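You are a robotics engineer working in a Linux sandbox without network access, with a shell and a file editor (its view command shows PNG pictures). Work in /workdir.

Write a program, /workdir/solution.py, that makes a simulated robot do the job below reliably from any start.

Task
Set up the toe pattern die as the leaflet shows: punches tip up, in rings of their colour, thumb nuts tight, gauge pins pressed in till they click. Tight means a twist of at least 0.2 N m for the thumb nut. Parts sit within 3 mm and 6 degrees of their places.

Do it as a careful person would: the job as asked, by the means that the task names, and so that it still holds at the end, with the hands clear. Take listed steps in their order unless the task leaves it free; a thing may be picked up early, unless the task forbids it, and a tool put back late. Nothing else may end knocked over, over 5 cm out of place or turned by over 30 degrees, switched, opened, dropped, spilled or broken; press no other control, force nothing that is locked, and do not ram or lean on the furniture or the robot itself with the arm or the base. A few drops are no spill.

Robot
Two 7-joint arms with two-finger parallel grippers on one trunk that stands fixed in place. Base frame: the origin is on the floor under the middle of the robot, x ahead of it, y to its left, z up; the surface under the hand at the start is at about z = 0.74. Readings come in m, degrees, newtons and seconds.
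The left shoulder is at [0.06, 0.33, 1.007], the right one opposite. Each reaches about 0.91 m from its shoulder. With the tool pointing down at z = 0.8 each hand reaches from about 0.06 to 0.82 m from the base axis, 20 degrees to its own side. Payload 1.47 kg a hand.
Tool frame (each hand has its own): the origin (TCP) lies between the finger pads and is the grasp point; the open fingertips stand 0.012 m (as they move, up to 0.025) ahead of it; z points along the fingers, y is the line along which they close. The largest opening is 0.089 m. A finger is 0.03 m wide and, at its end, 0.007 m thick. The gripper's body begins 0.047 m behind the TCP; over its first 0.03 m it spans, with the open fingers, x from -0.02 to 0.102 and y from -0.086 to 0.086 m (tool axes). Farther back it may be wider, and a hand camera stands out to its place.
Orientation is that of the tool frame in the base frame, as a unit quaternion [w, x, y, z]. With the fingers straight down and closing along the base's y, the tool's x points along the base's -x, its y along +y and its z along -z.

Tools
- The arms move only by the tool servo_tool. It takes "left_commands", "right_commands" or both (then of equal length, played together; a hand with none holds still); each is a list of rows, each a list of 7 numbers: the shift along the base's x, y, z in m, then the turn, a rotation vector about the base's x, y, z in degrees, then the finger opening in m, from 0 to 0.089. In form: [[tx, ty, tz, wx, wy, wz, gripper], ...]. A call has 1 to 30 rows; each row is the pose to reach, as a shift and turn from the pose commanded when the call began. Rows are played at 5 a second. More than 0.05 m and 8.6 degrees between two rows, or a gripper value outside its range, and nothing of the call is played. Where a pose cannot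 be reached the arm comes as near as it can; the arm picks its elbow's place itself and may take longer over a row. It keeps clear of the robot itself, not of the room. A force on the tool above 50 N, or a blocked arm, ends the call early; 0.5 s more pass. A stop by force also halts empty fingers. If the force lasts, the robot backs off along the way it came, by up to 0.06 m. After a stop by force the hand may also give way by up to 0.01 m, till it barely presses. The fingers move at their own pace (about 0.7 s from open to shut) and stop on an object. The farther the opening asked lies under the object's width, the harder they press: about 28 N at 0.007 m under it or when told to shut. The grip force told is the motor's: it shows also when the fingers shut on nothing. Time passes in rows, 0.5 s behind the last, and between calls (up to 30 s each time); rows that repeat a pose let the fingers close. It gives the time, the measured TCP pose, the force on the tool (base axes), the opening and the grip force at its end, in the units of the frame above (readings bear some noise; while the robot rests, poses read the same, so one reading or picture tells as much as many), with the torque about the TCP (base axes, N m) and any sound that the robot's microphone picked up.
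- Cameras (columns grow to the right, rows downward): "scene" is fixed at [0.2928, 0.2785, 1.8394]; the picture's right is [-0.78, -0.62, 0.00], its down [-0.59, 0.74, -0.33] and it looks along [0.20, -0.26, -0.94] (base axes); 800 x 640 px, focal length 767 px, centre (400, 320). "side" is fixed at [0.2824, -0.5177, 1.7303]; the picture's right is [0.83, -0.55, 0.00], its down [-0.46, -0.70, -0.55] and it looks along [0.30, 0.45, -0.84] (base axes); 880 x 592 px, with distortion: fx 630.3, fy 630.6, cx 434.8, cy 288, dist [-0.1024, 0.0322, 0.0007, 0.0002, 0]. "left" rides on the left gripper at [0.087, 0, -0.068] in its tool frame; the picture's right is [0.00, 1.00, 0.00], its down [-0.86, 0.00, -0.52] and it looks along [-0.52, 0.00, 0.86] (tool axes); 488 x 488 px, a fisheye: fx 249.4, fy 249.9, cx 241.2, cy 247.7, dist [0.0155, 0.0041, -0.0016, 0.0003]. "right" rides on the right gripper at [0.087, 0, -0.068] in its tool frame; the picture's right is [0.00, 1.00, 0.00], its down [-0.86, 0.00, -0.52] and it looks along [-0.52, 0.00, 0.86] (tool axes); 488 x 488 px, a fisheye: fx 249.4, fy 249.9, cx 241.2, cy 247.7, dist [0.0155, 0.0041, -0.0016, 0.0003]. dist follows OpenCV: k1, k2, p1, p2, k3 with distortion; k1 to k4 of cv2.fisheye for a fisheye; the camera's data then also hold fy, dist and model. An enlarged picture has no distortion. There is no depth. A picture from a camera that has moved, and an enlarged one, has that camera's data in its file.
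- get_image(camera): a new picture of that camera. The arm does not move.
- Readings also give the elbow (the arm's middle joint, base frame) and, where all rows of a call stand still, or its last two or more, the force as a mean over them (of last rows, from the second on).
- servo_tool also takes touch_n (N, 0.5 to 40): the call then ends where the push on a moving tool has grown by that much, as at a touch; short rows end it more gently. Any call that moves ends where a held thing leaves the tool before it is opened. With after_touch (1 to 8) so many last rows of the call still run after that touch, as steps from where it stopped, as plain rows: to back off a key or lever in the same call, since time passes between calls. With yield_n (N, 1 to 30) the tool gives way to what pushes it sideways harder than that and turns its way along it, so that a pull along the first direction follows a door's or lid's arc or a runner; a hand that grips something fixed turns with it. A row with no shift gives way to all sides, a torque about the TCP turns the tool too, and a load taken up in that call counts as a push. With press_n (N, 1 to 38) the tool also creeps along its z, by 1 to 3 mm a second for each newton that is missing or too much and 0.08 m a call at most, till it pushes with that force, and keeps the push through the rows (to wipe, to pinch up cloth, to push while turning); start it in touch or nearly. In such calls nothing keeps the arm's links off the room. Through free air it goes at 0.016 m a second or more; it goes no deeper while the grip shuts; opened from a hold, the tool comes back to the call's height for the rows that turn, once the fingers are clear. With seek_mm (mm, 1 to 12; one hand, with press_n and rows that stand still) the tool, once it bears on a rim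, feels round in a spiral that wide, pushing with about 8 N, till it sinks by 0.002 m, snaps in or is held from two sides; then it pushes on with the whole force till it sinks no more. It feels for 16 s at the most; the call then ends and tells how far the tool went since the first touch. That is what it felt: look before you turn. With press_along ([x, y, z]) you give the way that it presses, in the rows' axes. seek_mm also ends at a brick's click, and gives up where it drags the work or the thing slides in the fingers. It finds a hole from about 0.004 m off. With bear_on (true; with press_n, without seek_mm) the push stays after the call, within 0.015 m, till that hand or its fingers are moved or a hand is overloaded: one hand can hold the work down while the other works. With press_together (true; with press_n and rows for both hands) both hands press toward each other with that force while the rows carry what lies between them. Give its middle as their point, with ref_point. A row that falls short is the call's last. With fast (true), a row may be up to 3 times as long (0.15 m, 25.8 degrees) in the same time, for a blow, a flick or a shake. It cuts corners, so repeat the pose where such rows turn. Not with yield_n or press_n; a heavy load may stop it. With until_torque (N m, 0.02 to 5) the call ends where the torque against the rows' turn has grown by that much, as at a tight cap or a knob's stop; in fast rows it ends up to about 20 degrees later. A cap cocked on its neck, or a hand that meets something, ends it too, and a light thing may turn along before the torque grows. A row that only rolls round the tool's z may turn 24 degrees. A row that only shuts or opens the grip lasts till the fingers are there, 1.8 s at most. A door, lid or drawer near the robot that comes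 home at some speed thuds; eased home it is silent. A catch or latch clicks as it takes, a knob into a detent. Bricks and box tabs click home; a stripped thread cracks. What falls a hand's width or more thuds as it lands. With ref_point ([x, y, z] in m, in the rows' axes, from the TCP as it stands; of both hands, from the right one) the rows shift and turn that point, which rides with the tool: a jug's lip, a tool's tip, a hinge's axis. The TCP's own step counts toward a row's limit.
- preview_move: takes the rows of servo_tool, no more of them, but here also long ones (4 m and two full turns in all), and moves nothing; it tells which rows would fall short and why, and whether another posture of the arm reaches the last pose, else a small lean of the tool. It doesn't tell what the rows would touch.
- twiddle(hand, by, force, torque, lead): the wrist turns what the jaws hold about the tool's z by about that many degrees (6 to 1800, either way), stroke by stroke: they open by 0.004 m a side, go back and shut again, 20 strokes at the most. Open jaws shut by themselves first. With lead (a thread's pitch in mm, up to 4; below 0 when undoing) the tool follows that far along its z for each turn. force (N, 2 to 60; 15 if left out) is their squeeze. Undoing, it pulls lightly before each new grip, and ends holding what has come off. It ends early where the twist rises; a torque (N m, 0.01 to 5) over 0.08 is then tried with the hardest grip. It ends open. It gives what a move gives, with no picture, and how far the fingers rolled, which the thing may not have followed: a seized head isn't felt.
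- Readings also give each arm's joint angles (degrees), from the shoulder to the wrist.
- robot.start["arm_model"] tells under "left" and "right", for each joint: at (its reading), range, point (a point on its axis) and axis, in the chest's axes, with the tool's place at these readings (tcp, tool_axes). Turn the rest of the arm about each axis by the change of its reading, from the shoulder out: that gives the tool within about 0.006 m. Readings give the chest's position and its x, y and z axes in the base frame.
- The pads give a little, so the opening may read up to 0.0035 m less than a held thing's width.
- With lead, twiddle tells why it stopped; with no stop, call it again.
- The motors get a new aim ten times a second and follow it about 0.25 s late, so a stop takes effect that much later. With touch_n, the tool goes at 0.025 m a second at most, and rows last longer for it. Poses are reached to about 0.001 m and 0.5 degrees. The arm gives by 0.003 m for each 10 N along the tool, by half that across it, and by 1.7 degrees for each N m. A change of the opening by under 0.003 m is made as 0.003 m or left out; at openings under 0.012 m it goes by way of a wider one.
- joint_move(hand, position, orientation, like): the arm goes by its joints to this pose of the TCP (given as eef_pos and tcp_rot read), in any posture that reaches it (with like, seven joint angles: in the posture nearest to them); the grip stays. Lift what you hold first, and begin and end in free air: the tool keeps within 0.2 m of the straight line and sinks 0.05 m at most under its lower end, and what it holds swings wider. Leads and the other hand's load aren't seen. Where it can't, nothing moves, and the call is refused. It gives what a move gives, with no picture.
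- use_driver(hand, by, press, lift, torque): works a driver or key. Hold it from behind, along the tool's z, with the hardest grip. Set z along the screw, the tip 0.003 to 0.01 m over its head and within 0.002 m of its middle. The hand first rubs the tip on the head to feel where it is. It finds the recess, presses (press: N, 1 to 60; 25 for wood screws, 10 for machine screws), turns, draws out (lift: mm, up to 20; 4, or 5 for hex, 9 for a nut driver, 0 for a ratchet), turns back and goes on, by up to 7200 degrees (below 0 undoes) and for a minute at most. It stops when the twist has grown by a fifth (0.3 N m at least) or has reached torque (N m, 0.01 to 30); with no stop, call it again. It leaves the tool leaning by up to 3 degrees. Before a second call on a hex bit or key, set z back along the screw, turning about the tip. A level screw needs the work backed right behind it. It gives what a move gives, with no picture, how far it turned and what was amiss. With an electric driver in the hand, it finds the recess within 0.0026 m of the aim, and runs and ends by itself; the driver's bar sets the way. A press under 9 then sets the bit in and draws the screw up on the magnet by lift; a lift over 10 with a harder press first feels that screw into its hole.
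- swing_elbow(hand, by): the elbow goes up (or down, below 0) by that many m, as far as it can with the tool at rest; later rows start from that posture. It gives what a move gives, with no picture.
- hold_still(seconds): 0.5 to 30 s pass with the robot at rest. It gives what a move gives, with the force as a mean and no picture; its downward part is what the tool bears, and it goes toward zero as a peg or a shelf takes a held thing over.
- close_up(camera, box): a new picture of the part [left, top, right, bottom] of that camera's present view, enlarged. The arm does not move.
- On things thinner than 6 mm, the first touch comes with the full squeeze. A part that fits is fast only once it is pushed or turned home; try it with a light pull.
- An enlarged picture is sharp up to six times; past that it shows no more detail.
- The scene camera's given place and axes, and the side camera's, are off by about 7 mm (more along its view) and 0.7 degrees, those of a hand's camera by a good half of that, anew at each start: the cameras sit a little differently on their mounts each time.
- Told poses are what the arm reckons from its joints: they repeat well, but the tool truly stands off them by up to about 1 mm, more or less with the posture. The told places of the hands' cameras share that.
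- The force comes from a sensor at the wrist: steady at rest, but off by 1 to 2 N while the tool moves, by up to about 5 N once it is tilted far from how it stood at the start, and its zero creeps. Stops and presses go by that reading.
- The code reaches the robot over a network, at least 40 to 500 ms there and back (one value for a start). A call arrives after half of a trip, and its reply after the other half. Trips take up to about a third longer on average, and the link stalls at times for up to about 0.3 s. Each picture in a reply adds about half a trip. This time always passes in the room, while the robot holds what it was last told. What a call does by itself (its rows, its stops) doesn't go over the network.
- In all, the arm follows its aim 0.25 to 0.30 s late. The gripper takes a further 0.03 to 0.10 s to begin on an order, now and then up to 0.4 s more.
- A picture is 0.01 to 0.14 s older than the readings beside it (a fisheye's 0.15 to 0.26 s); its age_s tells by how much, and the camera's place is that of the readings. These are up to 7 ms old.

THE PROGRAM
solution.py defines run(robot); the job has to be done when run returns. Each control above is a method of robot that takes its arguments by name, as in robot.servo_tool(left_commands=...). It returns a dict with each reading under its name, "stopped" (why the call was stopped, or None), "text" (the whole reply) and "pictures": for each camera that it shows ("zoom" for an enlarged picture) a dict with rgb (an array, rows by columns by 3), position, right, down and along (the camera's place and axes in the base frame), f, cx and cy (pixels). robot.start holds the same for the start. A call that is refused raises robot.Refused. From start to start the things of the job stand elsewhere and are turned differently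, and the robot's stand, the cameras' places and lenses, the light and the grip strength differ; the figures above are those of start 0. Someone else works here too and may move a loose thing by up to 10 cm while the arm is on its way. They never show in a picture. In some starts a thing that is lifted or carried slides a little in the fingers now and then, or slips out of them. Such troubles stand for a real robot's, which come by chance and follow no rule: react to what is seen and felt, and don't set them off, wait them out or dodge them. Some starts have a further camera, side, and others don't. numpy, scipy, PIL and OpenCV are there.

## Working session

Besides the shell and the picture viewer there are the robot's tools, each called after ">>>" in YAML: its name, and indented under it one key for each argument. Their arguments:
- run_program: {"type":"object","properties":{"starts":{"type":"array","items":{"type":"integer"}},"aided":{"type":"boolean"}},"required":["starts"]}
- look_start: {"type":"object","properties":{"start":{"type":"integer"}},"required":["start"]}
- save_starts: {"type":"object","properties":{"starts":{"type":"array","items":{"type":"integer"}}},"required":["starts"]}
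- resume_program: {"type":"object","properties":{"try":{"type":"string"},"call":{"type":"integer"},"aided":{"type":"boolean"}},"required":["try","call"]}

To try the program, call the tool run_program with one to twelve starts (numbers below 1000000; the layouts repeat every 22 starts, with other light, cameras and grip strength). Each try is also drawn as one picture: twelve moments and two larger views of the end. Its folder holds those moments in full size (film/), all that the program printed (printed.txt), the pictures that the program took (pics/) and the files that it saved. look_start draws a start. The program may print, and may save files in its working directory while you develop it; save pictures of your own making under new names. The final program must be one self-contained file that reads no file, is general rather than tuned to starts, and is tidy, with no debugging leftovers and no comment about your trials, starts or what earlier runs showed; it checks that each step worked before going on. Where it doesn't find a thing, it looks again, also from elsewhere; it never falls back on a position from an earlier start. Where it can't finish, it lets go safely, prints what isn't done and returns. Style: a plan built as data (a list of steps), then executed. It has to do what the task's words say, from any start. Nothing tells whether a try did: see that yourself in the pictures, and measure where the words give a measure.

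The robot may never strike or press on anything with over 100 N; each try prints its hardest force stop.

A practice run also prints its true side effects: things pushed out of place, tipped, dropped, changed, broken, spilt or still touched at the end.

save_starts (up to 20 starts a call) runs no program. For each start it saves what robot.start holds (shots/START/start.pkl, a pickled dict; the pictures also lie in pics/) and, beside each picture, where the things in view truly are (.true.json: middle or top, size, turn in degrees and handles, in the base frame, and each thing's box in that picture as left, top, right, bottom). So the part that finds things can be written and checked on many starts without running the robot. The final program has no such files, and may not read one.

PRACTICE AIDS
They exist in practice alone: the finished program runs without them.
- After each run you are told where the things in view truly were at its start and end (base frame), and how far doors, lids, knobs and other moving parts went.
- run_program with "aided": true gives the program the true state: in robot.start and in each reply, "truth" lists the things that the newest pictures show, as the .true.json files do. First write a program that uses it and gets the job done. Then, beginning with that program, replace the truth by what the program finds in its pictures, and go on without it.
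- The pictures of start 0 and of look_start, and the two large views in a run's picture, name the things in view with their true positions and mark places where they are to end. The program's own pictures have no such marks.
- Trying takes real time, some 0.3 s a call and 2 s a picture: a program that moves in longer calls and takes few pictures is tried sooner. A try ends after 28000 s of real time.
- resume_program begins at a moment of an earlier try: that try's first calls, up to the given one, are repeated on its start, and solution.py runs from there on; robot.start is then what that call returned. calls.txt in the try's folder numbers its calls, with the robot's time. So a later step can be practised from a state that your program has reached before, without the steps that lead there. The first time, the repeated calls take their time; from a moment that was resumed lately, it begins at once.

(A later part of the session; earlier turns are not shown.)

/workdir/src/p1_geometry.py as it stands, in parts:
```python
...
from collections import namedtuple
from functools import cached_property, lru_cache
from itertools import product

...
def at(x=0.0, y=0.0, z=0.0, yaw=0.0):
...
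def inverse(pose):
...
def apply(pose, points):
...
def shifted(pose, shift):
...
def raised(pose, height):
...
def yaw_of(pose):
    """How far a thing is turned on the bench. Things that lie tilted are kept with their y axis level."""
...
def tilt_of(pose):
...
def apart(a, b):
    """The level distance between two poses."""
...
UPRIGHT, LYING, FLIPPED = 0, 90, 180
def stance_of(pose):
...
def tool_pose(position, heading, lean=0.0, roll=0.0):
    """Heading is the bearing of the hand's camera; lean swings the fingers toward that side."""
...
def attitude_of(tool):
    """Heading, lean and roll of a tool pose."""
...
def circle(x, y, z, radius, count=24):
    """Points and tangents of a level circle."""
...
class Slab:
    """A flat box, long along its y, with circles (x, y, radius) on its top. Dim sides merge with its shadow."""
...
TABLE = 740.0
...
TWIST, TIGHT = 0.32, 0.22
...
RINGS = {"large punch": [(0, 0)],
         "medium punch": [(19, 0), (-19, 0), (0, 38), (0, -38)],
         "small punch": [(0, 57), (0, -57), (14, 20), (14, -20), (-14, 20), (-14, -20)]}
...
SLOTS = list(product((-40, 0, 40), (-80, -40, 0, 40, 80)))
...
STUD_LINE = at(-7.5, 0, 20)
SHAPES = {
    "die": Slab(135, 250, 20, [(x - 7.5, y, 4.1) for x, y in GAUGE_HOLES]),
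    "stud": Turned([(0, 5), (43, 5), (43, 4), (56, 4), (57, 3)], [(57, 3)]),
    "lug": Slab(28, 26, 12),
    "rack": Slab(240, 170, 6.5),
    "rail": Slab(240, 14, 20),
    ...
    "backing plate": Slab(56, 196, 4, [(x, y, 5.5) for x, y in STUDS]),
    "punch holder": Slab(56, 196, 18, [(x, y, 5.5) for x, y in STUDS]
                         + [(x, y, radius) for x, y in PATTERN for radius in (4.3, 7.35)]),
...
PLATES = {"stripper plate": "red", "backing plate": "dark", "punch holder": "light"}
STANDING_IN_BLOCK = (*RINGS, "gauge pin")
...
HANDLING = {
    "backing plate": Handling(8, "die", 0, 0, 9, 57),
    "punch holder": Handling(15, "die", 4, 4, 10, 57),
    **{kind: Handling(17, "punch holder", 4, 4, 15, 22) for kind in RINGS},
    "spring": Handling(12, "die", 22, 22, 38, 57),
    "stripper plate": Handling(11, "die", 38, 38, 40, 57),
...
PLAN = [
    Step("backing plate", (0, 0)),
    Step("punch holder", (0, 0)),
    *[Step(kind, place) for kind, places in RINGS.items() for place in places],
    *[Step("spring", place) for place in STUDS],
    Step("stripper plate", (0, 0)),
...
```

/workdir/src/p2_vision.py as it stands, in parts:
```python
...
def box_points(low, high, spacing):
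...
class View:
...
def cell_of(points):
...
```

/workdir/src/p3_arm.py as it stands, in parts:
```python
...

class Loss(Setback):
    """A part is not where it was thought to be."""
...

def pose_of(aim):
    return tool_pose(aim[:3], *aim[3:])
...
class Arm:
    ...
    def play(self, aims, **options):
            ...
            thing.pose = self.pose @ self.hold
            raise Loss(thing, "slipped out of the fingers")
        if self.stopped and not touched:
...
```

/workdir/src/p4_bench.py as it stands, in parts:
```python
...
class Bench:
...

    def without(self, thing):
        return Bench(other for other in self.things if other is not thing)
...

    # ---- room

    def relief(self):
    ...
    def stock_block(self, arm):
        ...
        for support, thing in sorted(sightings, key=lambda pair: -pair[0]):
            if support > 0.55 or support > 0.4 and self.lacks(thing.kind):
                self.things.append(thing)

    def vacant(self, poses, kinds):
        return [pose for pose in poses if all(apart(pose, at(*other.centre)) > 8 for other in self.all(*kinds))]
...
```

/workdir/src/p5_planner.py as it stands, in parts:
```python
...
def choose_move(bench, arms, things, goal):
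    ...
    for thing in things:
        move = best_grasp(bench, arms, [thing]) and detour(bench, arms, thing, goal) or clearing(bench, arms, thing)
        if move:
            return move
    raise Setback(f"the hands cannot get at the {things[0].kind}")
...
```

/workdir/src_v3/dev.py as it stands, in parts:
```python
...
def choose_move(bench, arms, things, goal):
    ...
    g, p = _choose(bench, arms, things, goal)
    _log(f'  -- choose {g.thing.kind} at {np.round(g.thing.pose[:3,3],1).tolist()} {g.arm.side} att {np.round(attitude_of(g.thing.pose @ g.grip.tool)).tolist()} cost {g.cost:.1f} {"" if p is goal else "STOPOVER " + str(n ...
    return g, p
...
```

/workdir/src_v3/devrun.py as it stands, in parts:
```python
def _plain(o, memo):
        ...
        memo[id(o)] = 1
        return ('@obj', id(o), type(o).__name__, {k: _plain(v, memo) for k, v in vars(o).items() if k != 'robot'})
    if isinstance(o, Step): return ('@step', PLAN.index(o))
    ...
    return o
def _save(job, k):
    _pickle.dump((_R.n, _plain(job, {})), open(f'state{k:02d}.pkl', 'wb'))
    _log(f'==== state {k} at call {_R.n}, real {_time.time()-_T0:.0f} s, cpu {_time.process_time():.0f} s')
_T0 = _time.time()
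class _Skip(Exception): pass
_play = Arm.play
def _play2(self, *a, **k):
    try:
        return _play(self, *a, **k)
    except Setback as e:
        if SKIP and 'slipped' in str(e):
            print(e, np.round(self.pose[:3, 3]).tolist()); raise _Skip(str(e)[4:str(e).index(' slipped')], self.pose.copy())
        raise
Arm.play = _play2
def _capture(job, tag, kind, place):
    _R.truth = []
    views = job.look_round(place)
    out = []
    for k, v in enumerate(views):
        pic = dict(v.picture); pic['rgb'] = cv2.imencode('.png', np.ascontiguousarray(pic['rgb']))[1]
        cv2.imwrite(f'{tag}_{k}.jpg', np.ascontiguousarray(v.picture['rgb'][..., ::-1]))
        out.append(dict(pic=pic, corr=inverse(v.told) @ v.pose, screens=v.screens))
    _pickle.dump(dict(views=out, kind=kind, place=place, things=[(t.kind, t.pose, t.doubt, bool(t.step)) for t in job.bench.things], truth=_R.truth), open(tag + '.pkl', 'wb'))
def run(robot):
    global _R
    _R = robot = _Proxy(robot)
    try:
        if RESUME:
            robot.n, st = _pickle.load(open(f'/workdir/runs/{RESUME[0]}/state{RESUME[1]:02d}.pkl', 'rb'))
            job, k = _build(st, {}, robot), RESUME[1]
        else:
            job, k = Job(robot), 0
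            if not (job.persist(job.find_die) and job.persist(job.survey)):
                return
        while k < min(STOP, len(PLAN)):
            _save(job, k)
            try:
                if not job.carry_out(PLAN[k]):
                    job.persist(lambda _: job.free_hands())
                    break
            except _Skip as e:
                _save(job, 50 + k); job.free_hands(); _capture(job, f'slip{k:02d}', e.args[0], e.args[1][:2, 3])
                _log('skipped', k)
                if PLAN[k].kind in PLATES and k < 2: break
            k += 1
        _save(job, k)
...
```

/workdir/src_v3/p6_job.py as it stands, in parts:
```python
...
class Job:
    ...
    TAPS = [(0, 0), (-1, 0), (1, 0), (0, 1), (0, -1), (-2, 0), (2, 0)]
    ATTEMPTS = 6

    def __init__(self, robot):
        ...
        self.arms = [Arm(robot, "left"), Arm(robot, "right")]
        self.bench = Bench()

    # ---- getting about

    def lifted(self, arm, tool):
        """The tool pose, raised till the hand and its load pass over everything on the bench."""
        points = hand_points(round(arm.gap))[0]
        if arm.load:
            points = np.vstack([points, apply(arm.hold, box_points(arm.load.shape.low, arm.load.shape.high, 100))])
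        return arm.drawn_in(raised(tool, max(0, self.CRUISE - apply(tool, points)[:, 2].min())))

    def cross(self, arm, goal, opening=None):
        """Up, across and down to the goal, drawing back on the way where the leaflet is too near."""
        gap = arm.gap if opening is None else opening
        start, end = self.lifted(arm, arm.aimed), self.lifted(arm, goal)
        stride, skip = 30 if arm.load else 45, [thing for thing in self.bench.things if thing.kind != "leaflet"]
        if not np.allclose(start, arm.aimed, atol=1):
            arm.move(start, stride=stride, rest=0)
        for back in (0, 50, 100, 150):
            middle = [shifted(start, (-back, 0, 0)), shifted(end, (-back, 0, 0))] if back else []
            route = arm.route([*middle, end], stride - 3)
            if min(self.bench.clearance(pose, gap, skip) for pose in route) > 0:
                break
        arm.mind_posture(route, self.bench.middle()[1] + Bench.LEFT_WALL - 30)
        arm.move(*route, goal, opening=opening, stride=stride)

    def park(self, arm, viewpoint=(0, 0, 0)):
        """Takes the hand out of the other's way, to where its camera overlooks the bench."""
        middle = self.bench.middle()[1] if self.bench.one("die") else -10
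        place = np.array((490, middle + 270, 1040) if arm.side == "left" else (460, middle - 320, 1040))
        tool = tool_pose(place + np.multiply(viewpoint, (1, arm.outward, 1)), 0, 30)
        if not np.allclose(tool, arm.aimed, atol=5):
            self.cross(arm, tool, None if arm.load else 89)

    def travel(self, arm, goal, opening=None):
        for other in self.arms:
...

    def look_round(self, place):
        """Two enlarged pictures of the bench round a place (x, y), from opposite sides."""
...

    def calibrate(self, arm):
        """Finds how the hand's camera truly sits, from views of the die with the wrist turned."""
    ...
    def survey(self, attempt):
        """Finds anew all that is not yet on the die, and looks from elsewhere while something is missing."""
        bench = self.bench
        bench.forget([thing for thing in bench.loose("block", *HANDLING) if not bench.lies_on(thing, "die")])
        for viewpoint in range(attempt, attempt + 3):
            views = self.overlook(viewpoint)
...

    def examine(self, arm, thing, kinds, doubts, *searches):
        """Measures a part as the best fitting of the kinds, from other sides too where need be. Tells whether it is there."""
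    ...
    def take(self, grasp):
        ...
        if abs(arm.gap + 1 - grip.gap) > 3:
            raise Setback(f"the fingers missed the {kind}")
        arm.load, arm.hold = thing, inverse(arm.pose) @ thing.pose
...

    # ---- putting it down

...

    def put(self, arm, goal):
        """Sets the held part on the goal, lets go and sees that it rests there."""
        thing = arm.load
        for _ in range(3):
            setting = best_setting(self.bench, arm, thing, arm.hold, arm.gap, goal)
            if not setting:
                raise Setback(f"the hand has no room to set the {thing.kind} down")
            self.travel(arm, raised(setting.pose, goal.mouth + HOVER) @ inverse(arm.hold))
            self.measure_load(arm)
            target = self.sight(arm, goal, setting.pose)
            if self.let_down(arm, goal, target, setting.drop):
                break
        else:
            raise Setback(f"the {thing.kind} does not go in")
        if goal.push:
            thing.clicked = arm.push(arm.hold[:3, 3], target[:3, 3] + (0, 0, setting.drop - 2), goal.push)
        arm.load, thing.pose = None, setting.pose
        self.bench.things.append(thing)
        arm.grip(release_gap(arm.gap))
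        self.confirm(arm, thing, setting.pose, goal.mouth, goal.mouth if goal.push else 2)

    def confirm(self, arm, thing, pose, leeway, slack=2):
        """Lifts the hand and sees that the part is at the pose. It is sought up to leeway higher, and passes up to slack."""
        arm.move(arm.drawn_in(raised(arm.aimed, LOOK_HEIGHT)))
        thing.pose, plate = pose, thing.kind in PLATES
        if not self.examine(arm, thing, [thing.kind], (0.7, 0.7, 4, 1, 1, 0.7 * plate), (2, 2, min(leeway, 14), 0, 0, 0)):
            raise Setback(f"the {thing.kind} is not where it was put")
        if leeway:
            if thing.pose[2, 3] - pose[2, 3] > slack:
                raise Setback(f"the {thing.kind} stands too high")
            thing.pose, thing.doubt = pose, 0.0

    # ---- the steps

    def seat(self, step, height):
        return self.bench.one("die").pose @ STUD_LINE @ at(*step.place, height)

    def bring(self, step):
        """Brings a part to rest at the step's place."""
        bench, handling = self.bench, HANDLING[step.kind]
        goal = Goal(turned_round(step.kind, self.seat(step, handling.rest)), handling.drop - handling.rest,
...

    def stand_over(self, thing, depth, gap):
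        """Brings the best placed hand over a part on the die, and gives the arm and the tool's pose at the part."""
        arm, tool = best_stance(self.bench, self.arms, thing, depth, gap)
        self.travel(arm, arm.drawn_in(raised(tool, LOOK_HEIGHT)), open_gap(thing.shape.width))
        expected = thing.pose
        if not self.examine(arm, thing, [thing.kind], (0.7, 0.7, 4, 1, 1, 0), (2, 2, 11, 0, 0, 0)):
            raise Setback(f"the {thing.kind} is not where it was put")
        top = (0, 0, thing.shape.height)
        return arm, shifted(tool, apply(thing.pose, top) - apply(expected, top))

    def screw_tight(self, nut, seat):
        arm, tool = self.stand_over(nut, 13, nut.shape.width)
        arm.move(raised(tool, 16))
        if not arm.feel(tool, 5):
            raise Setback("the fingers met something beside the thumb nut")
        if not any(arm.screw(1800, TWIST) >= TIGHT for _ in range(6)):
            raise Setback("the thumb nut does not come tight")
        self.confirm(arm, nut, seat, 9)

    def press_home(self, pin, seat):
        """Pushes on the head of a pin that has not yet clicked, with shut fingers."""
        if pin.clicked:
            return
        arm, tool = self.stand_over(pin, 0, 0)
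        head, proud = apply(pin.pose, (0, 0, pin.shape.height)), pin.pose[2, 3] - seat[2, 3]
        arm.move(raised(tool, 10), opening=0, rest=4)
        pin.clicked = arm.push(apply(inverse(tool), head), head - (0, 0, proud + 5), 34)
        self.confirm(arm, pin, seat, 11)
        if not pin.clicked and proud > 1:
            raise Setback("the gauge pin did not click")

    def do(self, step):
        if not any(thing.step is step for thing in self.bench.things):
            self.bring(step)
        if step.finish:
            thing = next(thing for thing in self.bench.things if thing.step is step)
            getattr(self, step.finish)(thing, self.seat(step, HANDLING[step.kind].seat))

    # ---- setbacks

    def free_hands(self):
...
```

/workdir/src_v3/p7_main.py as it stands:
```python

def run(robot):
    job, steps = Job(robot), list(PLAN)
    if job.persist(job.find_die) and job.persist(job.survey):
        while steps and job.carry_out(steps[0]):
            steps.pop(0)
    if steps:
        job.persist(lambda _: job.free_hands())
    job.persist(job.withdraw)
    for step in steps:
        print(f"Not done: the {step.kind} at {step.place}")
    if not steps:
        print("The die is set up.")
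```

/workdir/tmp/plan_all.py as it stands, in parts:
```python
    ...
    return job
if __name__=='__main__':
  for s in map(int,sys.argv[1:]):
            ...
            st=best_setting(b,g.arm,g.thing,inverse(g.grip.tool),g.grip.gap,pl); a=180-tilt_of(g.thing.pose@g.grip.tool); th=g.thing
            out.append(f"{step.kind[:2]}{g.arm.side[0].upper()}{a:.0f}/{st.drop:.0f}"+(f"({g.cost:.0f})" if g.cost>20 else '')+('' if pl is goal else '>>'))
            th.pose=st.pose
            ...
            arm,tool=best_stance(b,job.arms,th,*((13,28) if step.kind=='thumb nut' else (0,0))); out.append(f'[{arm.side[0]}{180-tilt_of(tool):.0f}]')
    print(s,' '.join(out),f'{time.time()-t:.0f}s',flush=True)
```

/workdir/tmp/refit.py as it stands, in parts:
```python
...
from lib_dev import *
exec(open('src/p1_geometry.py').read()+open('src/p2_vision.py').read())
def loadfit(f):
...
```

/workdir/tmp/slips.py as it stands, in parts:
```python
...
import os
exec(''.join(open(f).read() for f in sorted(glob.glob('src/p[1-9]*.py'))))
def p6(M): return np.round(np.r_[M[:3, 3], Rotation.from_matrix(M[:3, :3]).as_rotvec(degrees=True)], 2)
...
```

```bash
cd /workdir && python3 - <<'E'
def sub(f,a,b):
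    s=open(f).read(); assert s.count(a)==1,(f,a,s.count(a)); open(f,'w').write(s.replace(a,b))
def between(f,a,b,new):
    s=open(f).read(); i=s.index(a); j=s.index(b,i) if b else len(s); open(f,'w').write(s[:i]+new+s[j:])
sub('src/p5_planner.py','''        move = best_grasp(bench, arms, [thing]) and detour(bench, arms, thing, goal) or clearing(bench, arms, thing)
        if move:''','''        move = best_grasp(bench, arms, [thing]) and detour(bench, arms, thing, goal)
        move = move or thing.astray and clearing(bench, arms, thing)
        if move:''')
f='src/p6_job.py'
sub(f,'''    ATTEMPTS = 6
''','''    ATTEMPTS = 12
''')
sub(f,'''        self.bench = Bench()
''','''        self.bench, self.lost = Bench(), None
''')
between(f,'    def lifted(self','    def park(self','''    def lifted(self, arm, tool):
        """The tool pose, raised till the empty hand passes over everything on the bench."""
        lowest = apply(tool, hand_points(round(arm.gap))[0])[:, 2].min()
        return arm.drawn_in(raised(tool, max(0, self.CRUISE - lowest)))

    def skimming(self, arm, route):
        """The route at a finger's breadth over what lies under the hand and its load, which so has not far to fall."""
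        ground = cv2.dilate(self.bench.relief(), np.ones((9, 9))) + 20
        load = apply(arm.hold, box_points(arm.load.shape.low, arm.load.shape.high, 6))
        points = np.vstack([hand_points(round(arm.gap))[0], load])
        heights = [pose[2, 3] + (ground[cell_of(apply(pose, points))] - apply(pose, points)[:, 2]).max() for pose in route]
        return [arm.drawn_in(raised(pose, z - pose[2, 3])) for pose, z in zip(route, maximum_filter1d(heights, 3))]

    def cross(self, arm, goal, opening=None):
        """Up, across and down to the goal, drawing back on the way where the leaflet is too near."""
        gap, stride = arm.gap if opening is None else opening, 16 if arm.load else 45
        start, end = (arm.aimed, goal) if arm.load else (self.lifted(arm, arm.aimed), self.lifted(arm, goal))
        skip = [thing for thing in self.bench.things if thing.kind != "leaflet"]
        if not np.allclose(start, arm.aimed, atol=1):
            arm.move(start, stride=stride, rest=0)
        for back in (0, 50, 100, 150):
            middle = [shifted(start, (-back, 0, 0)), shifted(end, (-back, 0, 0))] if back else []
            route = arm.route([*middle, end], stride - 3)
            if arm.load:
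                route = self.skimming(arm, [start, *route])
            if min(self.bench.clearance(pose, gap, skip) for pose in route) > 0:
                break
        arm.mind_posture(route, self.bench.middle()[1] + Bench.LEFT_WALL - 30)
        arm.move(*route, goal, opening=opening, stride=stride)

''')
between(f,'    def look_round(self','    def calibrate(self','''    def look_round(self, place, size, turn):
        """Two enlarged pictures of a square of the bench round a place (x, y), from opposite sides."""
        spot, views = at(*place, TABLE), []
        arm = min(self.arms, key=lambda arm: apart(spot, at(*arm.shoulder)))
        headings = arm.bearing(spot) + turn + np.array([-90, 90])
        for heading in sorted(headings, key=lambda heading: abs(heading - arm.aim[3])):
            tool = arm.drawn_in(tool_pose((*place, TABLE + 160), heading))
            while self.bench.clearance(tool, 89) < 10:
                tool = shifted(tool, 0.05 * (arm.shoulder - tool[:3, 3]))
            self.travel(arm, tool, 89)
            views.append(arm.zoom(Slab(size, size, 70), spot, 0))
        return views

''')
sub(f,'''        """Finds anew all that is not yet on the die, and looks from elsewhere while something is missing."""
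        bench = self.bench
        bench.forget([thing for thing in bench.loose("block", *HANDLING) if not bench.lies_on(thing, "die")])
''','''        """Finds anew the things laid out on the bench, and looks from elsewhere while something is missing."""
        bench = self.bench
        bench.forget([thing for thing in bench.loose("block", *HANDLING) if not thing.astray])
''')
between(f,'    def examine(self','    # ---- putting it down','''    def search(self, kind, places):
        """Looks for a lost part round the places in turn, and at each lead from two more sides. Tells whether it is found."""
        bench, length = self.bench, np.ptp([SHAPES[kind].low, SHAPES[kind].high], axis=0).max()
        for place in places:
            turn = next(self.turns)
            for lead in bench.leads(kind, self.look_round(place, 110 + length, turn), place):
                views = self.look_round(lead.centre[:2], 15 + length, turn - np.copysign(50, turn))
                for score, thing in bench.sightings(kind, views, both_ends(lead))[:1]:
                    if score > 0.24:
                        bench.things.append(thing)
                        return True
        return False

    def examine(self, arm, thing, kinds, doubts, *searches):
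        """Measures a part as the best fitting of the kinds, from other sides too where need be."""
        here, centre = arm.aimed, at(*thing.centre)
        for turn in (0, 40, -40):
            if turn:
                self.travel(arm, self.lifted(arm, centre @ at(yaw=turn) @ inverse(centre) @ here))
            view = self.bench.close_view(arm, thing, 6 + max(searches[0][:3]))
            fits = {kind: fit([view], SHAPES[kind], thing.pose, doubts, *searches) for kind in kinds}
            kind = max(fits, key=lambda kind: fits[kind].support)
            if fits[kind].support > 0.55 or thing.astray and clarity(view, SHAPES[kind], fits[kind].pose) > 0.25:
                thing.kind, thing.pose, thing.doubt = kind, fits[kind].pose, 0.3
                return
        self.bench.dismiss(thing)
        raise Loss(thing, "is not where it should be")

    # ---- taking a part

    def take(self, grasp):
        """Looks closely at the part and grips it. Tells whether it did; it doesn't where the look calls for a new choice."""
        bench, (_, arm, thing, grip, opening) = self.bench, grasp
        kind, expected, lying = thing.kind, thing.pose, stance_of(thing.pose) == LYING
        self.travel(arm, raised(expected @ grip.tool, LOOK_HEIGHT), open_gap(grip.gap))
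        if bench.in_block(thing):
            bench.follow_block(arm)
            self.examine(arm, thing, RINGS if kind in RINGS else [kind], (1, 1, 0.3, 0.5, 0.5, 0), (3.5, 3.5, 0, 0, 0, 0))
            bench.holes.add(min(SLOTS, key=lambda slot: apart(bench.one("block").pose @ at(*slot), thing.pose)))
        else:
            turn, span = 4 if kind in PLATES else 9 * lying, 5 if thing.astray else 11
            self.examine(arm, thing, [kind], (5, 5, 0.3, 0.2 * (not lying), 0.2, turn), (span, span, 0, 0, 0, turn))
        if thing.kind != kind or apart(thing.pose, expected) > 5:
            return False
        tool = thing.pose @ grip.tool
        bench.tried.append(tool)
        if apart(arm.aimed, tool) > 8 or opening < arm.opening:
            arm.move(raised(tool, LOOK_HEIGHT), opening=opening)
        arm.move(raised(tool, 22), rest=0)
        # A thin part on its side is only held where the fingers come right down to what it lies on.
        flat = lying and kind in RINGS
        if not arm.feel(raised(tool, -2.5 * flat), 5, stride=2.5 if flat else 5):
            if arm.pose[2, 3] - tool[2, 3] > 1.5:
                raise Setback(f"the fingers met something beside the {kind}")
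            arm.move(raised(arm.aimed, 0.6), rest=0)
        arm.grip(0)
        if abs(arm.gap + 1 - grip.gap) > 3:
            bench.dismiss(thing)
            raise Loss(thing, "was missed by the fingers")
        arm.load, arm.hold, thing.step = thing, inverse(arm.pose) @ thing.pose, None
        arm.hold[1, 3] -= apply(arm.hold, (0, 0, thing.shape.height / 2))[1]
        bench.forget([thing])
        arm.move(raised(arm.aimed, 22), stride=8, rest=0)
        return True

''')
between(f,'    def put(self','    def stand_over(self','''    def put(self, arm, goal):
        """Sets the held part on the goal, lets go and sees that it rests there."""
        thing, lying = arm.load, stance_of(goal.poses[0]) == LYING
        for _ in range(3):
            setting = best_setting(self.bench, arm, thing, arm.hold, arm.gap, goal)
            if not setting:
                raise Setback(f"the hand has no room to set the {thing.kind} down")
            self.bench.tried.append(setting.pose @ inverse(arm.hold))
            self.travel(arm, raised(setting.pose, goal.mouth + HOVER) @ inverse(arm.hold))
            if not lying:
                self.measure_load(arm)
            target = self.sight(arm, goal, setting.pose)
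            if self.let_down(arm, goal, target, setting.drop):
                break
        else:
            raise Setback(f"the {thing.kind} does not go in")
        push = HANDLING[thing.kind].push if goal.step else 0
        thing.fast = push > 0 and arm.push(arm.hold[:3, 3], target[:3, 3] + (0, 0, setting.drop - 2), push)
        arm.load, thing.pose, thing.astray = None, goal.poses[0] if lying else setting.pose, True
        self.bench.things.append(thing)
        arm.grip(release_gap(arm.gap))
        arm.move(arm.drawn_in(raised(arm.aimed, LOOK_HEIGHT)))
        if goal.guide:
            self.confirm(arm, thing, setting.pose, goal.mouth, goal.mouth if push else 2)
            thing.astray = False

    def confirm(self, arm, thing, pose, leeway, slack=2):
        """Sees that the part is at the pose. It is sought up to leeway higher, and passes up to slack."""
        thing.pose, plate = pose, thing.kind in PLATES
        self.examine(arm, thing, [thing.kind], (0.7, 0.7, 4, 1, 1, 0.7 * plate), (2, 2, min(leeway, 14), 0, 0, 0))
        if thing.pose[2, 3] - pose[2, 3] > slack:
            raise Setback(f"the {thing.kind} stands too high")
        thing.pose, thing.doubt = pose, 0.0

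    # ---- the steps

    def seat(self, step, height):
        return self.bench.one("die").pose @ STUD_LINE @ at(*step.place, height)

    def bring(self, step):
        """Brings a part to rest at the step's place, one that has gone astray before any other. Gives the part."""
        bench, handling = self.bench, HANDLING[step.kind]
        rest = self.seat(step, handling.rest)
        goal = Goal(turned_round(step.kind, rest), handling.drop - handling.rest, handling.mouth - handling.rest,
                    bench.one(handling.guide), step)
        for _ in range(12):
            things = bench.loose(step.kind)
            if not things:
                raise Loss(Thing(step.kind, rest), "is not in sight")
            for thing in things:
                sunk = thing.pose[2, 3] - rest[2, 3] < (goal.mouth if handling.push else 2)
                if sunk and apart(thing.pose, rest) < 2 and tilt_of(thing.pose) < 4:
                    thing.pose, thing.doubt = levelled(rest, thing.pose[2, 3]), 0.0
                    return thing
            grasp, place = choose_move(bench, self.arms, [thing for thing in things if thing.astray] or things, goal)
            if self.take(grasp):
                self.put(grasp.arm, place)
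                if place is goal:
                    return grasp.thing
        raise Setback(f"the {step.kind} could not be brought to its place")

''')
between(f,'    def stand_over(self',None,'''    def stand_over(self, thing, depth, gap):
        """Brings the best placed hand over a part on the die, and gives the arm and the tool's pose at the part."""
        arm, tool = best_approach(self.arms, thing, depth, gap)
        self.travel(arm, arm.drawn_in(raised(tool, LOOK_HEIGHT)), open_gap(thing.shape.width))
        expected, top = thing.pose, (0, 0, thing.shape.height)
        self.examine(arm, thing, [thing.kind], (0.7, 0.7, 4, 1, 1, 0), (2, 2, 11, 0, 0, 0))
        return arm, shifted(tool, apply(thing.pose, top) - apply(expected, top))

    def screw_tight(self, nut, seat):
        arm, tool = self.stand_over(nut, 13, nut.shape.width)
        arm.move(raised(tool, 16))
        if not arm.feel(tool, 5):
            raise Setback("the fingers met something beside the thumb nut")
        if not any(arm.screw(1800, TWIST) >= TIGHT for _ in range(6)):
            raise Setback("the thumb nut does not come tight")
        arm.move(arm.drawn_in(raised(arm.aimed, LOOK_HEIGHT)))
        self.confirm(arm, nut, seat, 9)

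    def press_home(self, pin, seat):
        """Pushes on the head of a pin that has not yet clicked, with shut fingers."""
        arm, tool = self.stand_over(pin, 0, 0)
        head, proud = apply(pin.pose, (0, 0, pin.shape.height)), pin.pose[2, 3] - seat[2, 3]
        arm.move(raised(tool, 10), opening=0, rest=4)
        clicked = arm.push(apply(inverse(tool), head), head - (0, 0, proud + 5), 34)
        arm.move(arm.drawn_in(raised(arm.aimed, LOOK_HEIGHT)))
        self.confirm(arm, pin, seat, 11)
        if not clicked and proud > 1:
            raise Setback("the gauge pin did not click")

    def do(self, step):
        thing = next((thing for thing in self.bench.things if thing.step is step), None) or self.bring(step)
        thing.step, thing.astray = step, False
        if step.finish and not thing.fast:
            getattr(self, step.finish)(thing, self.seat(step, HANDLING[step.kind].seat))
        thing.fast = True

    def steps_left(self):
        return [step for step in PLAN if not any(thing.step is step and thing.fast for thing in self.bench.things)]

    # ---- setbacks

    def free_hands(self):
        """Draws the hands back and puts down what they hold."""
        for arm in sorted(self.arms, key=lambda arm: arm.pose[2, 3]):
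            self.back_off(arm)
            if arm.load:
                goals = [goal for goal in stands(self.bench, arm.load) + beds(self.bench, arm.load)
                         if best_setting(self.bench, arm, arm.load, arm.hold, arm.gap, goal)]
                if not goals:
                    raise Setback(f"there is no place to put the {arm.load.kind} down")
                self.put(arm, goals[0])

    def take_stock(self, attempt):
        """Looks for a lost part where it was last, then over the whole bench, then closely, farther and farther round."""
        lost = self.lost if self.lost and self.bench.lacks(self.lost.kind) else None
        if not (lost and self.search(lost.kind, [lost.centre[:2]])):
            self.survey(attempt)
            if lost and self.bench.lacks(lost.kind) and not self.search(lost.kind, self.bench.beat(lost.centre[:2])):
                raise Impasse(f"the {lost.kind} cannot be found")
        self.lost = None

    def persist(self, action):
        """Runs action(attempt) till it meets no setback."""
        for attempt in range(self.ATTEMPTS):
            try:
                if attempt:
                    self.free_hands()
                return action(attempt)
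            except (Setback, self.robot.Refused) as setback:
                print("Setback:", setback)
                self.lost = setback.thing if isinstance(setback, Loss) else self.lost
        raise Impasse("new attempts do not help")

    def carry_out(self, step):
        def action(attempt):
            if attempt:
                self.take_stock(attempt - 1)
            self.do(step)

        self.bench.tried = []
        self.persist(action)

    def withdraw(self, attempt):
        """Parks the hands. A part for which no better place turns up is lowered till it touches, and let go."""
        for arm in self.arms:
            if arm.load:
                arm.feel(raised(arm.aimed, -130), 5)
                arm.load = None
                arm.grip(release_gap(arm.gap))
        for arm in sorted(self.arms, key=lambda arm: arm.pose[2, 3]):
            self.park(arm)
''')
sub(f,'''        self.bench, self.lost = Bench(), None
''','''        self.bench, self.lost = Bench(), None
        self.turns = cycle((10, -35, 45, -10))
''')
sub('src/p1_geometry.py','from itertools import product','from itertools import cycle, product')
sub('src/p3_arm.py','''class Loss(Setback):''','''class Impasse(Exception):
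    """The job cannot go on."""


class Loss(Setback):''')
f='src/p4_bench.py'
sub(f,'''    def without(self''','''    def dismiss(self, thing):
        """Forgets a part that was not there, and doubts later sightings of it at that place."""
        self.forget([thing])
        self.mirages.append(thing.centre)

    def without(self''')
sub(f,'''    # ---- room
''','''    def in_block(self, thing):
        return thing.kind in STANDING_IN_BLOCK and self.lies_on(thing, "block") and thing.pose[2, 3] < TABLE + 10

    # ---- room
''')
sub(f,'''    def vacant(self''','''    def beat(self, place):
        """Places (x, y) from which to search the whole bench: those near the given one first, and again at the end."""
        grid = place + 1.8 * SEARCH * np.array(list(product(range(-9, 10), repeat=2)))
        x, y = (grid - self.middle()).T
        grid = grid[(grid[:, 0] > 200) & (x < 220) & (y < self.LEFT_WALL + 20) & (y > self.RIGHT_END - 20)]
        places = sorted(grid, key=lambda other: np.linalg.norm(other - place))
        return places + [other + 20 for other in places[:9]]

    def vacant(self''')
open('src/p7_main.py','w').write('''

def run(robot):
    job = Job(robot)
    try:
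        job.persist(job.find_die)
        job.persist(job.survey)
        while job.steps_left():
            job.carry_out(job.steps_left()[0])
    except Impasse as impasse:
        print("Giving up:", impasse)
        with suppress(Impasse):
            job.persist(lambda _: job.free_hands())
    with suppress(Impasse):
        job.persist(job.withdraw)
    for step in job.steps_left():
        print(f"Not done: the {step.kind} at {step.place}")
    if not job.steps_left():
        print("The die is set up.")
''')
sub('src/p1_geometry.py','from functools import','from contextlib import suppress\nfrom functools import')
E
./build.sh; grep -n "clicked\|\.push\b" src/p6_job.py
```

```text
262:        push = HANDLING[thing.kind].push if goal.step else 0
263:        thing.fast = push > 0 and arm.push(arm.hold[:3, 3], target[:3, 3] + (0, 0, setting.drop - 2), push)
296:                sunk = thing.pose[2, 3] - rest[2, 3] < (goal.mouth if handling.push else 2)
326:        """Pushes on the head of a pin that has not yet clicked, with shut fingers."""
330:        clicked = arm.push(apply(inverse(tool), head), head - (0, 0, proud + 5), 34)
333:        if not clicked and proud > 1:
```

```bash
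cd /workdir && grep -h "not where it was\b" runs/0*/log.txt | grep -v "was put" | sort | uniq -c; grep -l "not where it was$" runs/0*/log.txt; python3 - <<'E'
import glob,re,collections
import numpy as np
M=[]
for f in sorted(glob.glob('/workdir/runs/02[034]*/log.txt')):
    L=open(f).read().split('\n'); last=None
    for i,l in enumerate(L):
        if '-- choose' in l: last=l.split()[2]
        if 'large_punch sup' in l and 'medium_punch sup' in L[i+1] and 'small_punch sup' in L[i+2] and l.split('_')[0]==L[i+2].split('_')[0] and 'close_up' in L[i-1]:
            s=dict(zip(('large','medium','small'),[float(re.search(r'sup ([\d.]+)',x)[1]) for x in L[i:i+3]]))
            if last in s and max(s.values())>0.55: M.append((round(s[last]-max(v for k,v in s.items() if k!=last),2),last,f[14:-8],list(s.values())))
M.sort(); print(len(M)); [print(m) for m in M[:10]]
E
```

```text
      1     raise Setback(f"the {thing.kind} is not where it was")
      1 <run_path>.Setback: the gauge pin is not where it was
      2 >> Setback: the block is not where it was
      1 >> Setback: the spring is not where it was
      2 >> Setback: the thumb nut is not where it was
      1 >> gave up the thumb nut is not where it was
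runs/012_start0/log.txt
runs/016_start7/log.txt
runs/020_start43/log.txt
runs/023_start44/log.txt
runs/023_start45/log.txt
runs/024_start1011/log.txt
205
(0.15, 'small', '020_start35', [0.44, 0.55, 0.7])
(0.22, 'medium', '020_start27', [0.56, 0.78, 0.36])
(0.23, 'small', '020_start27', [0.51, 0.58, 0.81])
(0.23, 'small', '020_start32', [0.5, 0.44, 0.73])
(0.25, 'small', '020_start27', [0.56, 0.55, 0.81])
(0.26, 'medium', '020_start27', [0.52, 0.78, 0.3])
(0.27, 'medium', '020_start27', [0.45, 0.72, 0.36])
(0.27, 'medium', '020_start27', [0.51, 0.78, 0.34])
(0.27, 'medium', '024_start1014', [0.6, 0.87, 0.37])
(0.27, 'small', '020_start27', [0.49, 0.54, 0.81])
```

```bash
cd /workdir && for r in 016_start7 020_start43 023_start44 023_start45 024_start1011; do echo == $r; grep -n "not where it was$\|==== state\|^      block\|^      spring\|^      thumb" runs/$r/log.txt | grep -v "state" | awk '{$1="";print}' | uniq | tr '\n' ';' | cut -c1-900; echo; done
```

```text
== 016_start7
 block [606.9, -386.7, 740.0] yaw -3.8; spring [780.0, -316.5, 740.0] yaw -0.0; spring [761.2, -156.1, 740.0] yaw -0.0; thumb nut [741.8, -449.2, 740.0] yaw -0.0; Setback: the block is not where it was; block [607.0, -386.6, 740.0] yaw -3.8; spring [780.0, -316.8, 740.0] yaw -0.0; spring [761.3, -156.2, 740.0] yaw -0.0; thumb nut [741.9, -449.5, 740.0] yaw -0.0; Setback: the block is not where it was; block [611.0, -384.4, 740.0] yaw -3.0; thumb nut [762.5, -240.8, 740.0] yaw -0.0; spring [779.5, -317.4, 740.0] yaw -0.0; spring [760.3, -158.0, 740.0] yaw -0.0; thumb nut [741.4, -449.0, 740.0] yaw 0.0;

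== 020_start43
 block [491.9, -312.7, 740.0] yaw -7.6; thumb nut [498.3, -169.9, 740.0] yaw 0.0; thumb nut [692.2, -166.2, 740.0] yaw -0.0; spring [882.3, -336.6, 740.0] yaw 0.0; spring [622.0, -374.3, 740.0] yaw 0.0; Setback: the thumb nut is not where it was; spring [618.2, 72.1, 782.0] yaw 59.5 placed; spring [616.8, -91.9, 782.0] yaw 89.5 placed; block [491.6, -309.2, 740.0] yaw -7.8; thumb nut [525.6, -109.8, 740.0] yaw 0.0; thumb nut [692.2, -166.6, 740.0] yaw -0.0;

== 023_start44
 block [569.7, -306.6, 740.1] yaw 0.4; thumb nut [411.0, -170.0, 740.0] yaw -0.0; spring [720.1, 16.5, 740.0] yaw -0.0; spring [684.1, -156.5, 740.0] yaw -0.0; thumb nut [669.1, -457.8, 740.0] yaw -0.0; Setback: the spring is not where it was; spring [616.7, 72.3, 782.0] yaw -29.9 placed; block [569.7, -305.6, 740.2] yaw 0.4; thumb nut [410.9, -170.1, 740.0] yaw -0.0; spring [727.6, 107.0, 740.0] yaw -0.0; thumb nut [669.2, -458.1, 740.0] yaw -0.0; spring [616.7, 72.3, 782.0] yaw -29.9 placed; spring [617.0, -91.7, 782.0] yaw 90.1 placed; thumb nut [617.0, 72.1, 810.8] yaw 0.1 placed; block [569.7, -305.4, 740.2] yaw 0.4; thumb nut [669.3, -458.0, 740.0] yaw -0.0;

== 023_start45
 block [621.7, -310.4, 740.3] yaw 0.1; thumb nut [758.1, -263.3, 740.0] yaw 0.0; thumb nut [777.3, 23.9, 740.0] yaw -0.0; spring [427.2, -241.0, 740.0] yaw 0.0; spring [708.7, -439.4, 740.0] yaw -0.0; Setback: the thumb nut is not where it was; spring [667.4, 22.1, 782.0] yaw 44.7 placed; spring [666.6, -141.9, 782.0] yaw 74.7 placed; block [621.4, -308.5, 740.3] yaw 0.1; thumb nut [793.6, -186.7, 740.0] yaw 0.0; thumb nut [777.1, 23.5, 740.0] yaw -0.0;

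== 024_start1011
 block [491.7, -314.7, 740.1] yaw -7.5; thumb nut [498.3, -171.1, 740.0] yaw -0.0; thumb nut [692.2, -166.8, 740.0] yaw 0.0; spring [882.3, -336.8, 740.0] yaw -0.0; spring [622.5, -375.2, 740.0] yaw -0.0; gave up the thumb nut is not where it was; block [491.3, -315.0, 739.9] yaw -7.5; thumb nut [450.0, -150.8, 740.0] yaw -0.0; thumb nut [691.9, -167.2, 740.0] yaw 0.0;
```

```bash
cd /workdir && cat > tmp/ed.py <<'E'
def sub(f,a,b):
    f='/workdir/src/'+f; s=open(f).read(); assert s.count(a)==1,(f,a,s.count(a)); open(f,'w').write(s.replace(a,b))
def between(f,a,b,new):
    f='/workdir/src/'+f; s=open(f).read(); i=s.index(a); j=s.index(b,i) if b else len(s); open(f,'w').write(s[:i]+new+s[j:])
P1,P2,P3,P4,PS,P5,P6,P7='p1_geometry.py p2_vision.py p3_arm.py p4_bench.py p4_search.py p5_planner.py p6_job.py p7_main.py'.split()
E
python3 - <<'E'
exec(open('/workdir/tmp/ed.py').read())
between(P3,'class Loss(Setback):','def pose_of','')
sub(P3,'raise Loss(thing, "slipped out of the fingers")','raise Setback(f"the {thing.kind} slipped out of the fingers")')
sub(P4,'''            if support > 0.55 or support > 0.4 and self.lacks(thing.kind):''','''            if support > 0.4 and self.lacks(thing.kind):''')
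sub(P6,'self.bench, self.lost = Bench(), None','self.bench, self.last = Bench(), None')
sub(P6,'''        here, centre = arm.aimed, at(*thing.centre)
''','''        here, centre, self.last = arm.aimed, at(*thing.centre), thing
''')
sub(P6,'raise Loss(thing, "is not where it should be")','raise Setback(f"the {thing.kind} is not where it should be")')
sub(P6,'raise Loss(thing, "was missed by the fingers")','raise Setback(f"the fingers missed the {kind}")')
sub(P6,'''                raise Loss(Thing(step.kind, rest), "is not in sight")''','''                self.last = Thing(step.kind, rest)
                raise Setback(f"no {step.kind} is in sight")''')
sub(P6,'''        if apart(arm.aimed, tool) > 8 or opening < arm.opening:
            arm.move(raised(tool, LOOK_HEIGHT), opening=opening)
        arm.move(raised(tool, 22), rest=0)
''','''        arm.move(raised(tool, LOOK_HEIGHT), raised(tool, 22), opening=opening, rest=0)
''')
sub(P6,'''        arm.load, thing.pose, thing.astray = None, goal.poses[0] if lying else setting.pose, True
        self.bench.things.append(thing)
        arm.grip(release_gap(arm.gap))
        arm.move(arm.drawn_in(raised(arm.aimed, LOOK_HEIGHT)))
        if goal.guide:
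            self.confirm(arm, thing, setting.pose, goal.mouth, goal.mouth if push else 2)
            thing.astray = False
''','''        arm.load, thing.pose, thing.astray = None, goal.poses[0] if lying else setting.pose, not goal.guide
        arm.grip(release_gap(arm.gap))
        arm.move(arm.drawn_in(raised(arm.aimed, LOOK_HEIGHT)))
        self.bench.things.append(thing)
        if goal.guide:
            self.confirm(arm, thing, setting.pose, goal.mouth, goal.mouth if push else 2)
''')
sub(P6,'''            raise Setback(f"the {thing.kind} stands too high")''','''            thing.astray = True
            raise Setback(f"the {thing.kind} stands too high")''')
between(P6,'    def take_stock','    def persist','''    def take_stock(self, attempt):
        """Surveys the bench anew. A lost part is sought where it was last before that, and farther and farther round after."""
        lost = self.last if self.last and self.bench.lacks(self.last.kind) else None
        if not (lost and self.search(lost.kind, [lost.centre[:2]])):
            self.survey(attempt)
            if lost and self.bench.lacks(lost.kind) and not self.search(lost.kind, self.bench.beat(lost.centre[:2])):
                raise Impasse(f"the {lost.kind} cannot be found")

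''')
sub(P6,'''                self.lost = setback.thing if isinstance(setback, Loss) else self.lost
''','')
sub(P6,'self.look_round(place, 110 + length, turn)','self.look_round(place, 125 + 0.7 * length, turn)')
sub(P6,'Slab(size, size, 70)','Slab(size, size, 55)')

between('devrun.py','class _Skip',None,'''_play = Arm.play
_look_round = Job.look_round
def _look2(self, place, size, turn):
    _R.truth = []
    views = _look_round(self, place, size, turn); out = []
    for k, v in enumerate(views):
        pic = dict(v.picture); pic['rgb'] = cv2.imencode('.png', np.ascontiguousarray(pic['rgb']))[1]
        out.append(dict(pic=pic, corr=inverse(v.told) @ v.pose, screens=v.screens))
    _pickle.dump(dict(views=out, kind=self.last.kind, place=place, size=size, things=[(t.kind, t.pose, t.doubt, bool(t.step)) for t in self.bench.things], truth=_R.truth), open(f'look{_R.n:04d}.pkl', 'wb'))
    return views
Job.look_round = _look2
_sightings = Bench.sightings
def _sightings2(self, kind, views, guesses):
    _QUIET[0] = True
    try: out = _sightings(self, kind, views, guesses)
    finally: _QUIET[0] = False
    ims = [np.ascontiguousarray(v.picture['rgb'][..., ::-1]) for v in views]
    for k, (score, t) in enumerate(out[:3]):
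        _log(f'  -- sighting {kind} {score:.2f} at {np.round(t.centre, 1).tolist()} tilt {tilt_of(t.pose):.0f} yaw {yaw_of(t.pose):.0f}')
        for im, v in zip(ims, views):
            pts = shown_outline(v, t.shape, t.pose)[0]
            if len(pts) and k == 0:
                for u in v.project(apply(t.pose, pts))[::2]: cv2.circle(im, (int(u[0] * 16), int(u[1] * 16)), 12, (0, 0, 255), -1, cv2.LINE_AA, 4)
    cv2.imwrite(f's{_R.n:04d}.jpg', np.hstack([cv2.resize(im, (488, 488)) for im in ims]))
    return out
Bench.sightings = _sightings2
_search = Job.search
def _search2(self, kind, places):
    ok = _search(self, kind, places)
    if ok:
        t = self.bench.things[-1]; print('found', kind, np.round(t.centre).tolist(), 'tilt', round(tilt_of(t.pose))); _save(self, f'f{_R.n}')
    return ok
Job.search = _search2
def run(robot):
    global _R
    _R = robot = _Proxy(robot)
    try:
        try:
            if RESUME:
                robot.n, st = _pickle.load(open(f'/workdir/runs/{RESUME[0]}/state{RESUME[1]}.pkl', 'rb'))
                job = _build(st, {}, robot); job.turns = cycle((10, -35, 45, -10))
            else:
                job = Job(robot); job.persist(job.find_die); job.persist(job.survey)
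            while job.steps_left() and PLAN.index(job.steps_left()[0]) < STOP:
                _save(job, f'{PLAN.index(job.steps_left()[0]):02d}')
                job.carry_out(job.steps_left()[0])
        except Impasse as e:
            print('Giving up:', e)
            with suppress(Impasse): job.persist(lambda _: job.free_hands())
        with suppress(Impasse): job.persist(job.withdraw)
        print(f'ENDED at step {PLAN.index(job.steps_left()[0])}' if job.steps_left() else 'DONE', f't={robot.t:.0f}')
    except Exception:
        print(_tb.format_exc()[-700:])
''')
sub('devrun.py',"if k != 'robot'})","if k not in ('robot', 'turns')})")
sub('devrun.py',"open(f'state{k:02d}.pkl', 'wb')","open(f'state{k}.pkl', 'wb')")
sub('devrun.py','''cost {g.cost:.1f} {"" if p is goal else "STOPOVER " + str(np.round(p.poses[0][:3,3]).tolist())}''','''gap {g.grip.gap:.0f}/{g.opening:.0f} cost {g.cost:.1f} {"" if p is goal else f"STOPOVER {np.round(p.poses[0][:3,3]).tolist()} tilt {tilt_of(p.poses[0]):.0f}"}''')
E
cat > tmp/world.py <<'E'
import sys,pickle,json,glob,time; sys.path.insert(0,'.')
exec(''.join(open(f).read() for f in sorted(glob.glob('src/p[1-9]*.py'))))
import time as _time, pickle as _pickle
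_s=open('src/devrun.py').read(); exec(_s[:_s.index('def _save')])
EXTRA={5:[('punch holder',at(661,337,760,21)),('thumb nut',at(514.6,-281,740))],17:[('thumb nut',at(741,-496,740))]}
def world(run,k='00'):
    n,st=pickle.load(open(glob.glob(f'runs/{run}/state{k}.pkl')[0],'rb')); job=_build(st,{},None)
    if run.startswith('017'): job.bench.things+=[Thing(a,b,1.5) for a,b in EXTRA.get(int(run.split('start')[1]),[])]
    b=job.bench; b.tried=[]; b.mirages=[]
    for t in b.things: t.astray=getattr(t,'astray',False); t.fast=getattr(t,'fast',False)
    return job
def goal_of(job,step):
    h=HANDLING[step.kind]
    return Goal(turned_round(step.kind, job.seat(step, h.rest)), h.drop - h.rest, h.mouth - h.rest, job.bench.one(h.guide), step)
def plan(job,step):
    b=job.bench; out=[]; goal=goal_of(job,step)
    for _ in range(7):
        things=b.loose(step.kind)
        try: g,pl=choose_move(b,job.arms,[t for t in things if t.astray] or things,goal)
        except Setback:
            return out+['NONE'],None
        st=best_setting(b,g.arm,g.thing,inverse(g.grip.tool),g.grip.gap,pl); th=g.thing
        a=attitude_of(th.pose@g.grip.tool)[1]; c=attitude_of(st.pose@g.grip.tool)[1]
        out.append(f"{th.kind[:2]}{g.arm.side[0].upper()}{a:.0f}>{c:.0f}/{st.drop:.0f}"+('E' if g.grip.gap!=th.shape.width else '')+('n' if g.opening<open_gap(g.grip.gap) else '')+(f"({g.cost:.0f})" if g.cost>20 else '')+('' if pl is goal else '[bed]' if stance_of(pl.poses[0]) else '[hole]' if pl.guide else '[stand]'))
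        if b.in_block(th): b.holes.add(min(SLOTS, key=lambda slot: apart(b.one("block").pose @ at(*slot), th.pose)))
        th.pose,th.step,th.astray,th.doubt=pl.poses[0],pl.step,not pl.guide,0
        if pl is goal: return out,th
    return out+['LOOP'],None
if __name__=='__main__':
    for run in sys.argv[1:]:
        t=time.time(); job=world(run); print(run,' '.join(' '.join(plan(job,s)[0]) for s in PLAN),f'{time.time()-t:.0f}s',flush=True)
E
./build.sh; export OMP_NUM_THREADS=1; (python3 tmp/world.py 020_start23 020_start27 020_start30 & python3 tmp/world.py 020_start32 020_start39 020_start43; wait)
```

```text
020_start32 baL-0>-0/6 puL-0>-0/0 laR4>4/0 meR7>7/0 meR-0>-0/0 meR7>7/0 meR-0>-0/0 smR19>19/0 smR-0>-0/0 smR11>11/0 smR4>4/0 smR4>4/0 smR-0>-0/6 spR15>15/0 spL15>15/0 stL-0>-0/0 thR15>15/0 thR15>15/0 gaR19>19/0 gaR11>11/0 13s
020_start23 baL11>11/9 puL-0>-0/0E(27)[stand] puL11>11/3 laR-0>-0/0 meR-0>-0/0 meR-0>-0/0 meR-0>-0/0 meR-0>-0/0 smR-0>-0/0 smR-0>-0/0 smR-0>-0/6 smR-0>-0/0 smR-0>-0/0 smR-0>-0/6 spR2>2/0 spR-0>-0/0 stL11>11/0 thR2>2/0 thL19>19/0 gaR7>7/0 gaR-0>-0/0 16s
020_start39 baL23>23/9(23) puL23>23/3(20) laR7>7/0 meR11>11/0 meR2>2/0 meR11>11/0 meR4>4/0 smR15>15/0 smR-0>-0/0 smR15>15/0 smR15>15/0 smR7>7/0 smR2>2/6 spR19>19/0 spL31>31/0(21) stL23>23/0 thL7>7/0 thR2>2/0 gaR23>23/2 gaR15>15/0 12s
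020_start27 baL-0>-0/6 puL-0>-0/0 laR-0>-0/0 meR2>2/0 meR-0>-0/0 meR2>2/0 meR-0>-0/0 smR7>7/0 smR-0>-0/0 smR4>4/0 smR-0>-0/0 smR-0>-0/0 smR-0>-0/6 spR7>7/0 spR-27>-27/0(24) stL-0>-0/0 thR7>7/0 thR15>15/0 gaR15>15/0 gaR4>4/0 16s
020_start43 baL-0>-0/6 puL-0>-0/0E(27)[stand] puL-0>-0/0 laR-0>-0/0 meR-0>-0/0 meR-0>-0/0 meR-0>-0/0 meR-0>-0/0 smR-0>-0/0 smR-0>-0/0 smR-0>-0/6 smR-0>-0/0 smR-0>-0/0 smR-0>-0/6 spR-0>-0/0 spR31>31/0(23) stL-0>-0/0 thR-0>-0/0 thR-0>-0/0 gaR4>4/0 gaR-0>-0/0 13s
020_start30 baL-0>-0/6 puL-0>-0/0 laR-0>-0/0 meR-0>-0/0 meR-0>-0/0 meR-0>-0/0 meR-0>-0/0 smR-0>-0/0 smR-0>-0/0 smR-0>-0/6 smR-0>-0/0 smR-0>-0/0 smR-0>-0/6 spR4>4/0 spR2>2/0 stL-0>-0/0 thR-0>-0/0 thR-0>-0/0 gaR-0>-0/0 gaR-0>-0/0 17sTraceback (most recent call last):
  File "<stdin>", line 104, in <module>
  File "<string>", line 2, in sub
AssertionError: ('/workdir/src/devrun.py', 'cost {g.cost:.1f} {"" if p is goal else "STOPOVER " + str(np.round(p.poses[0][:3,3]).tolist())}', 0)
```

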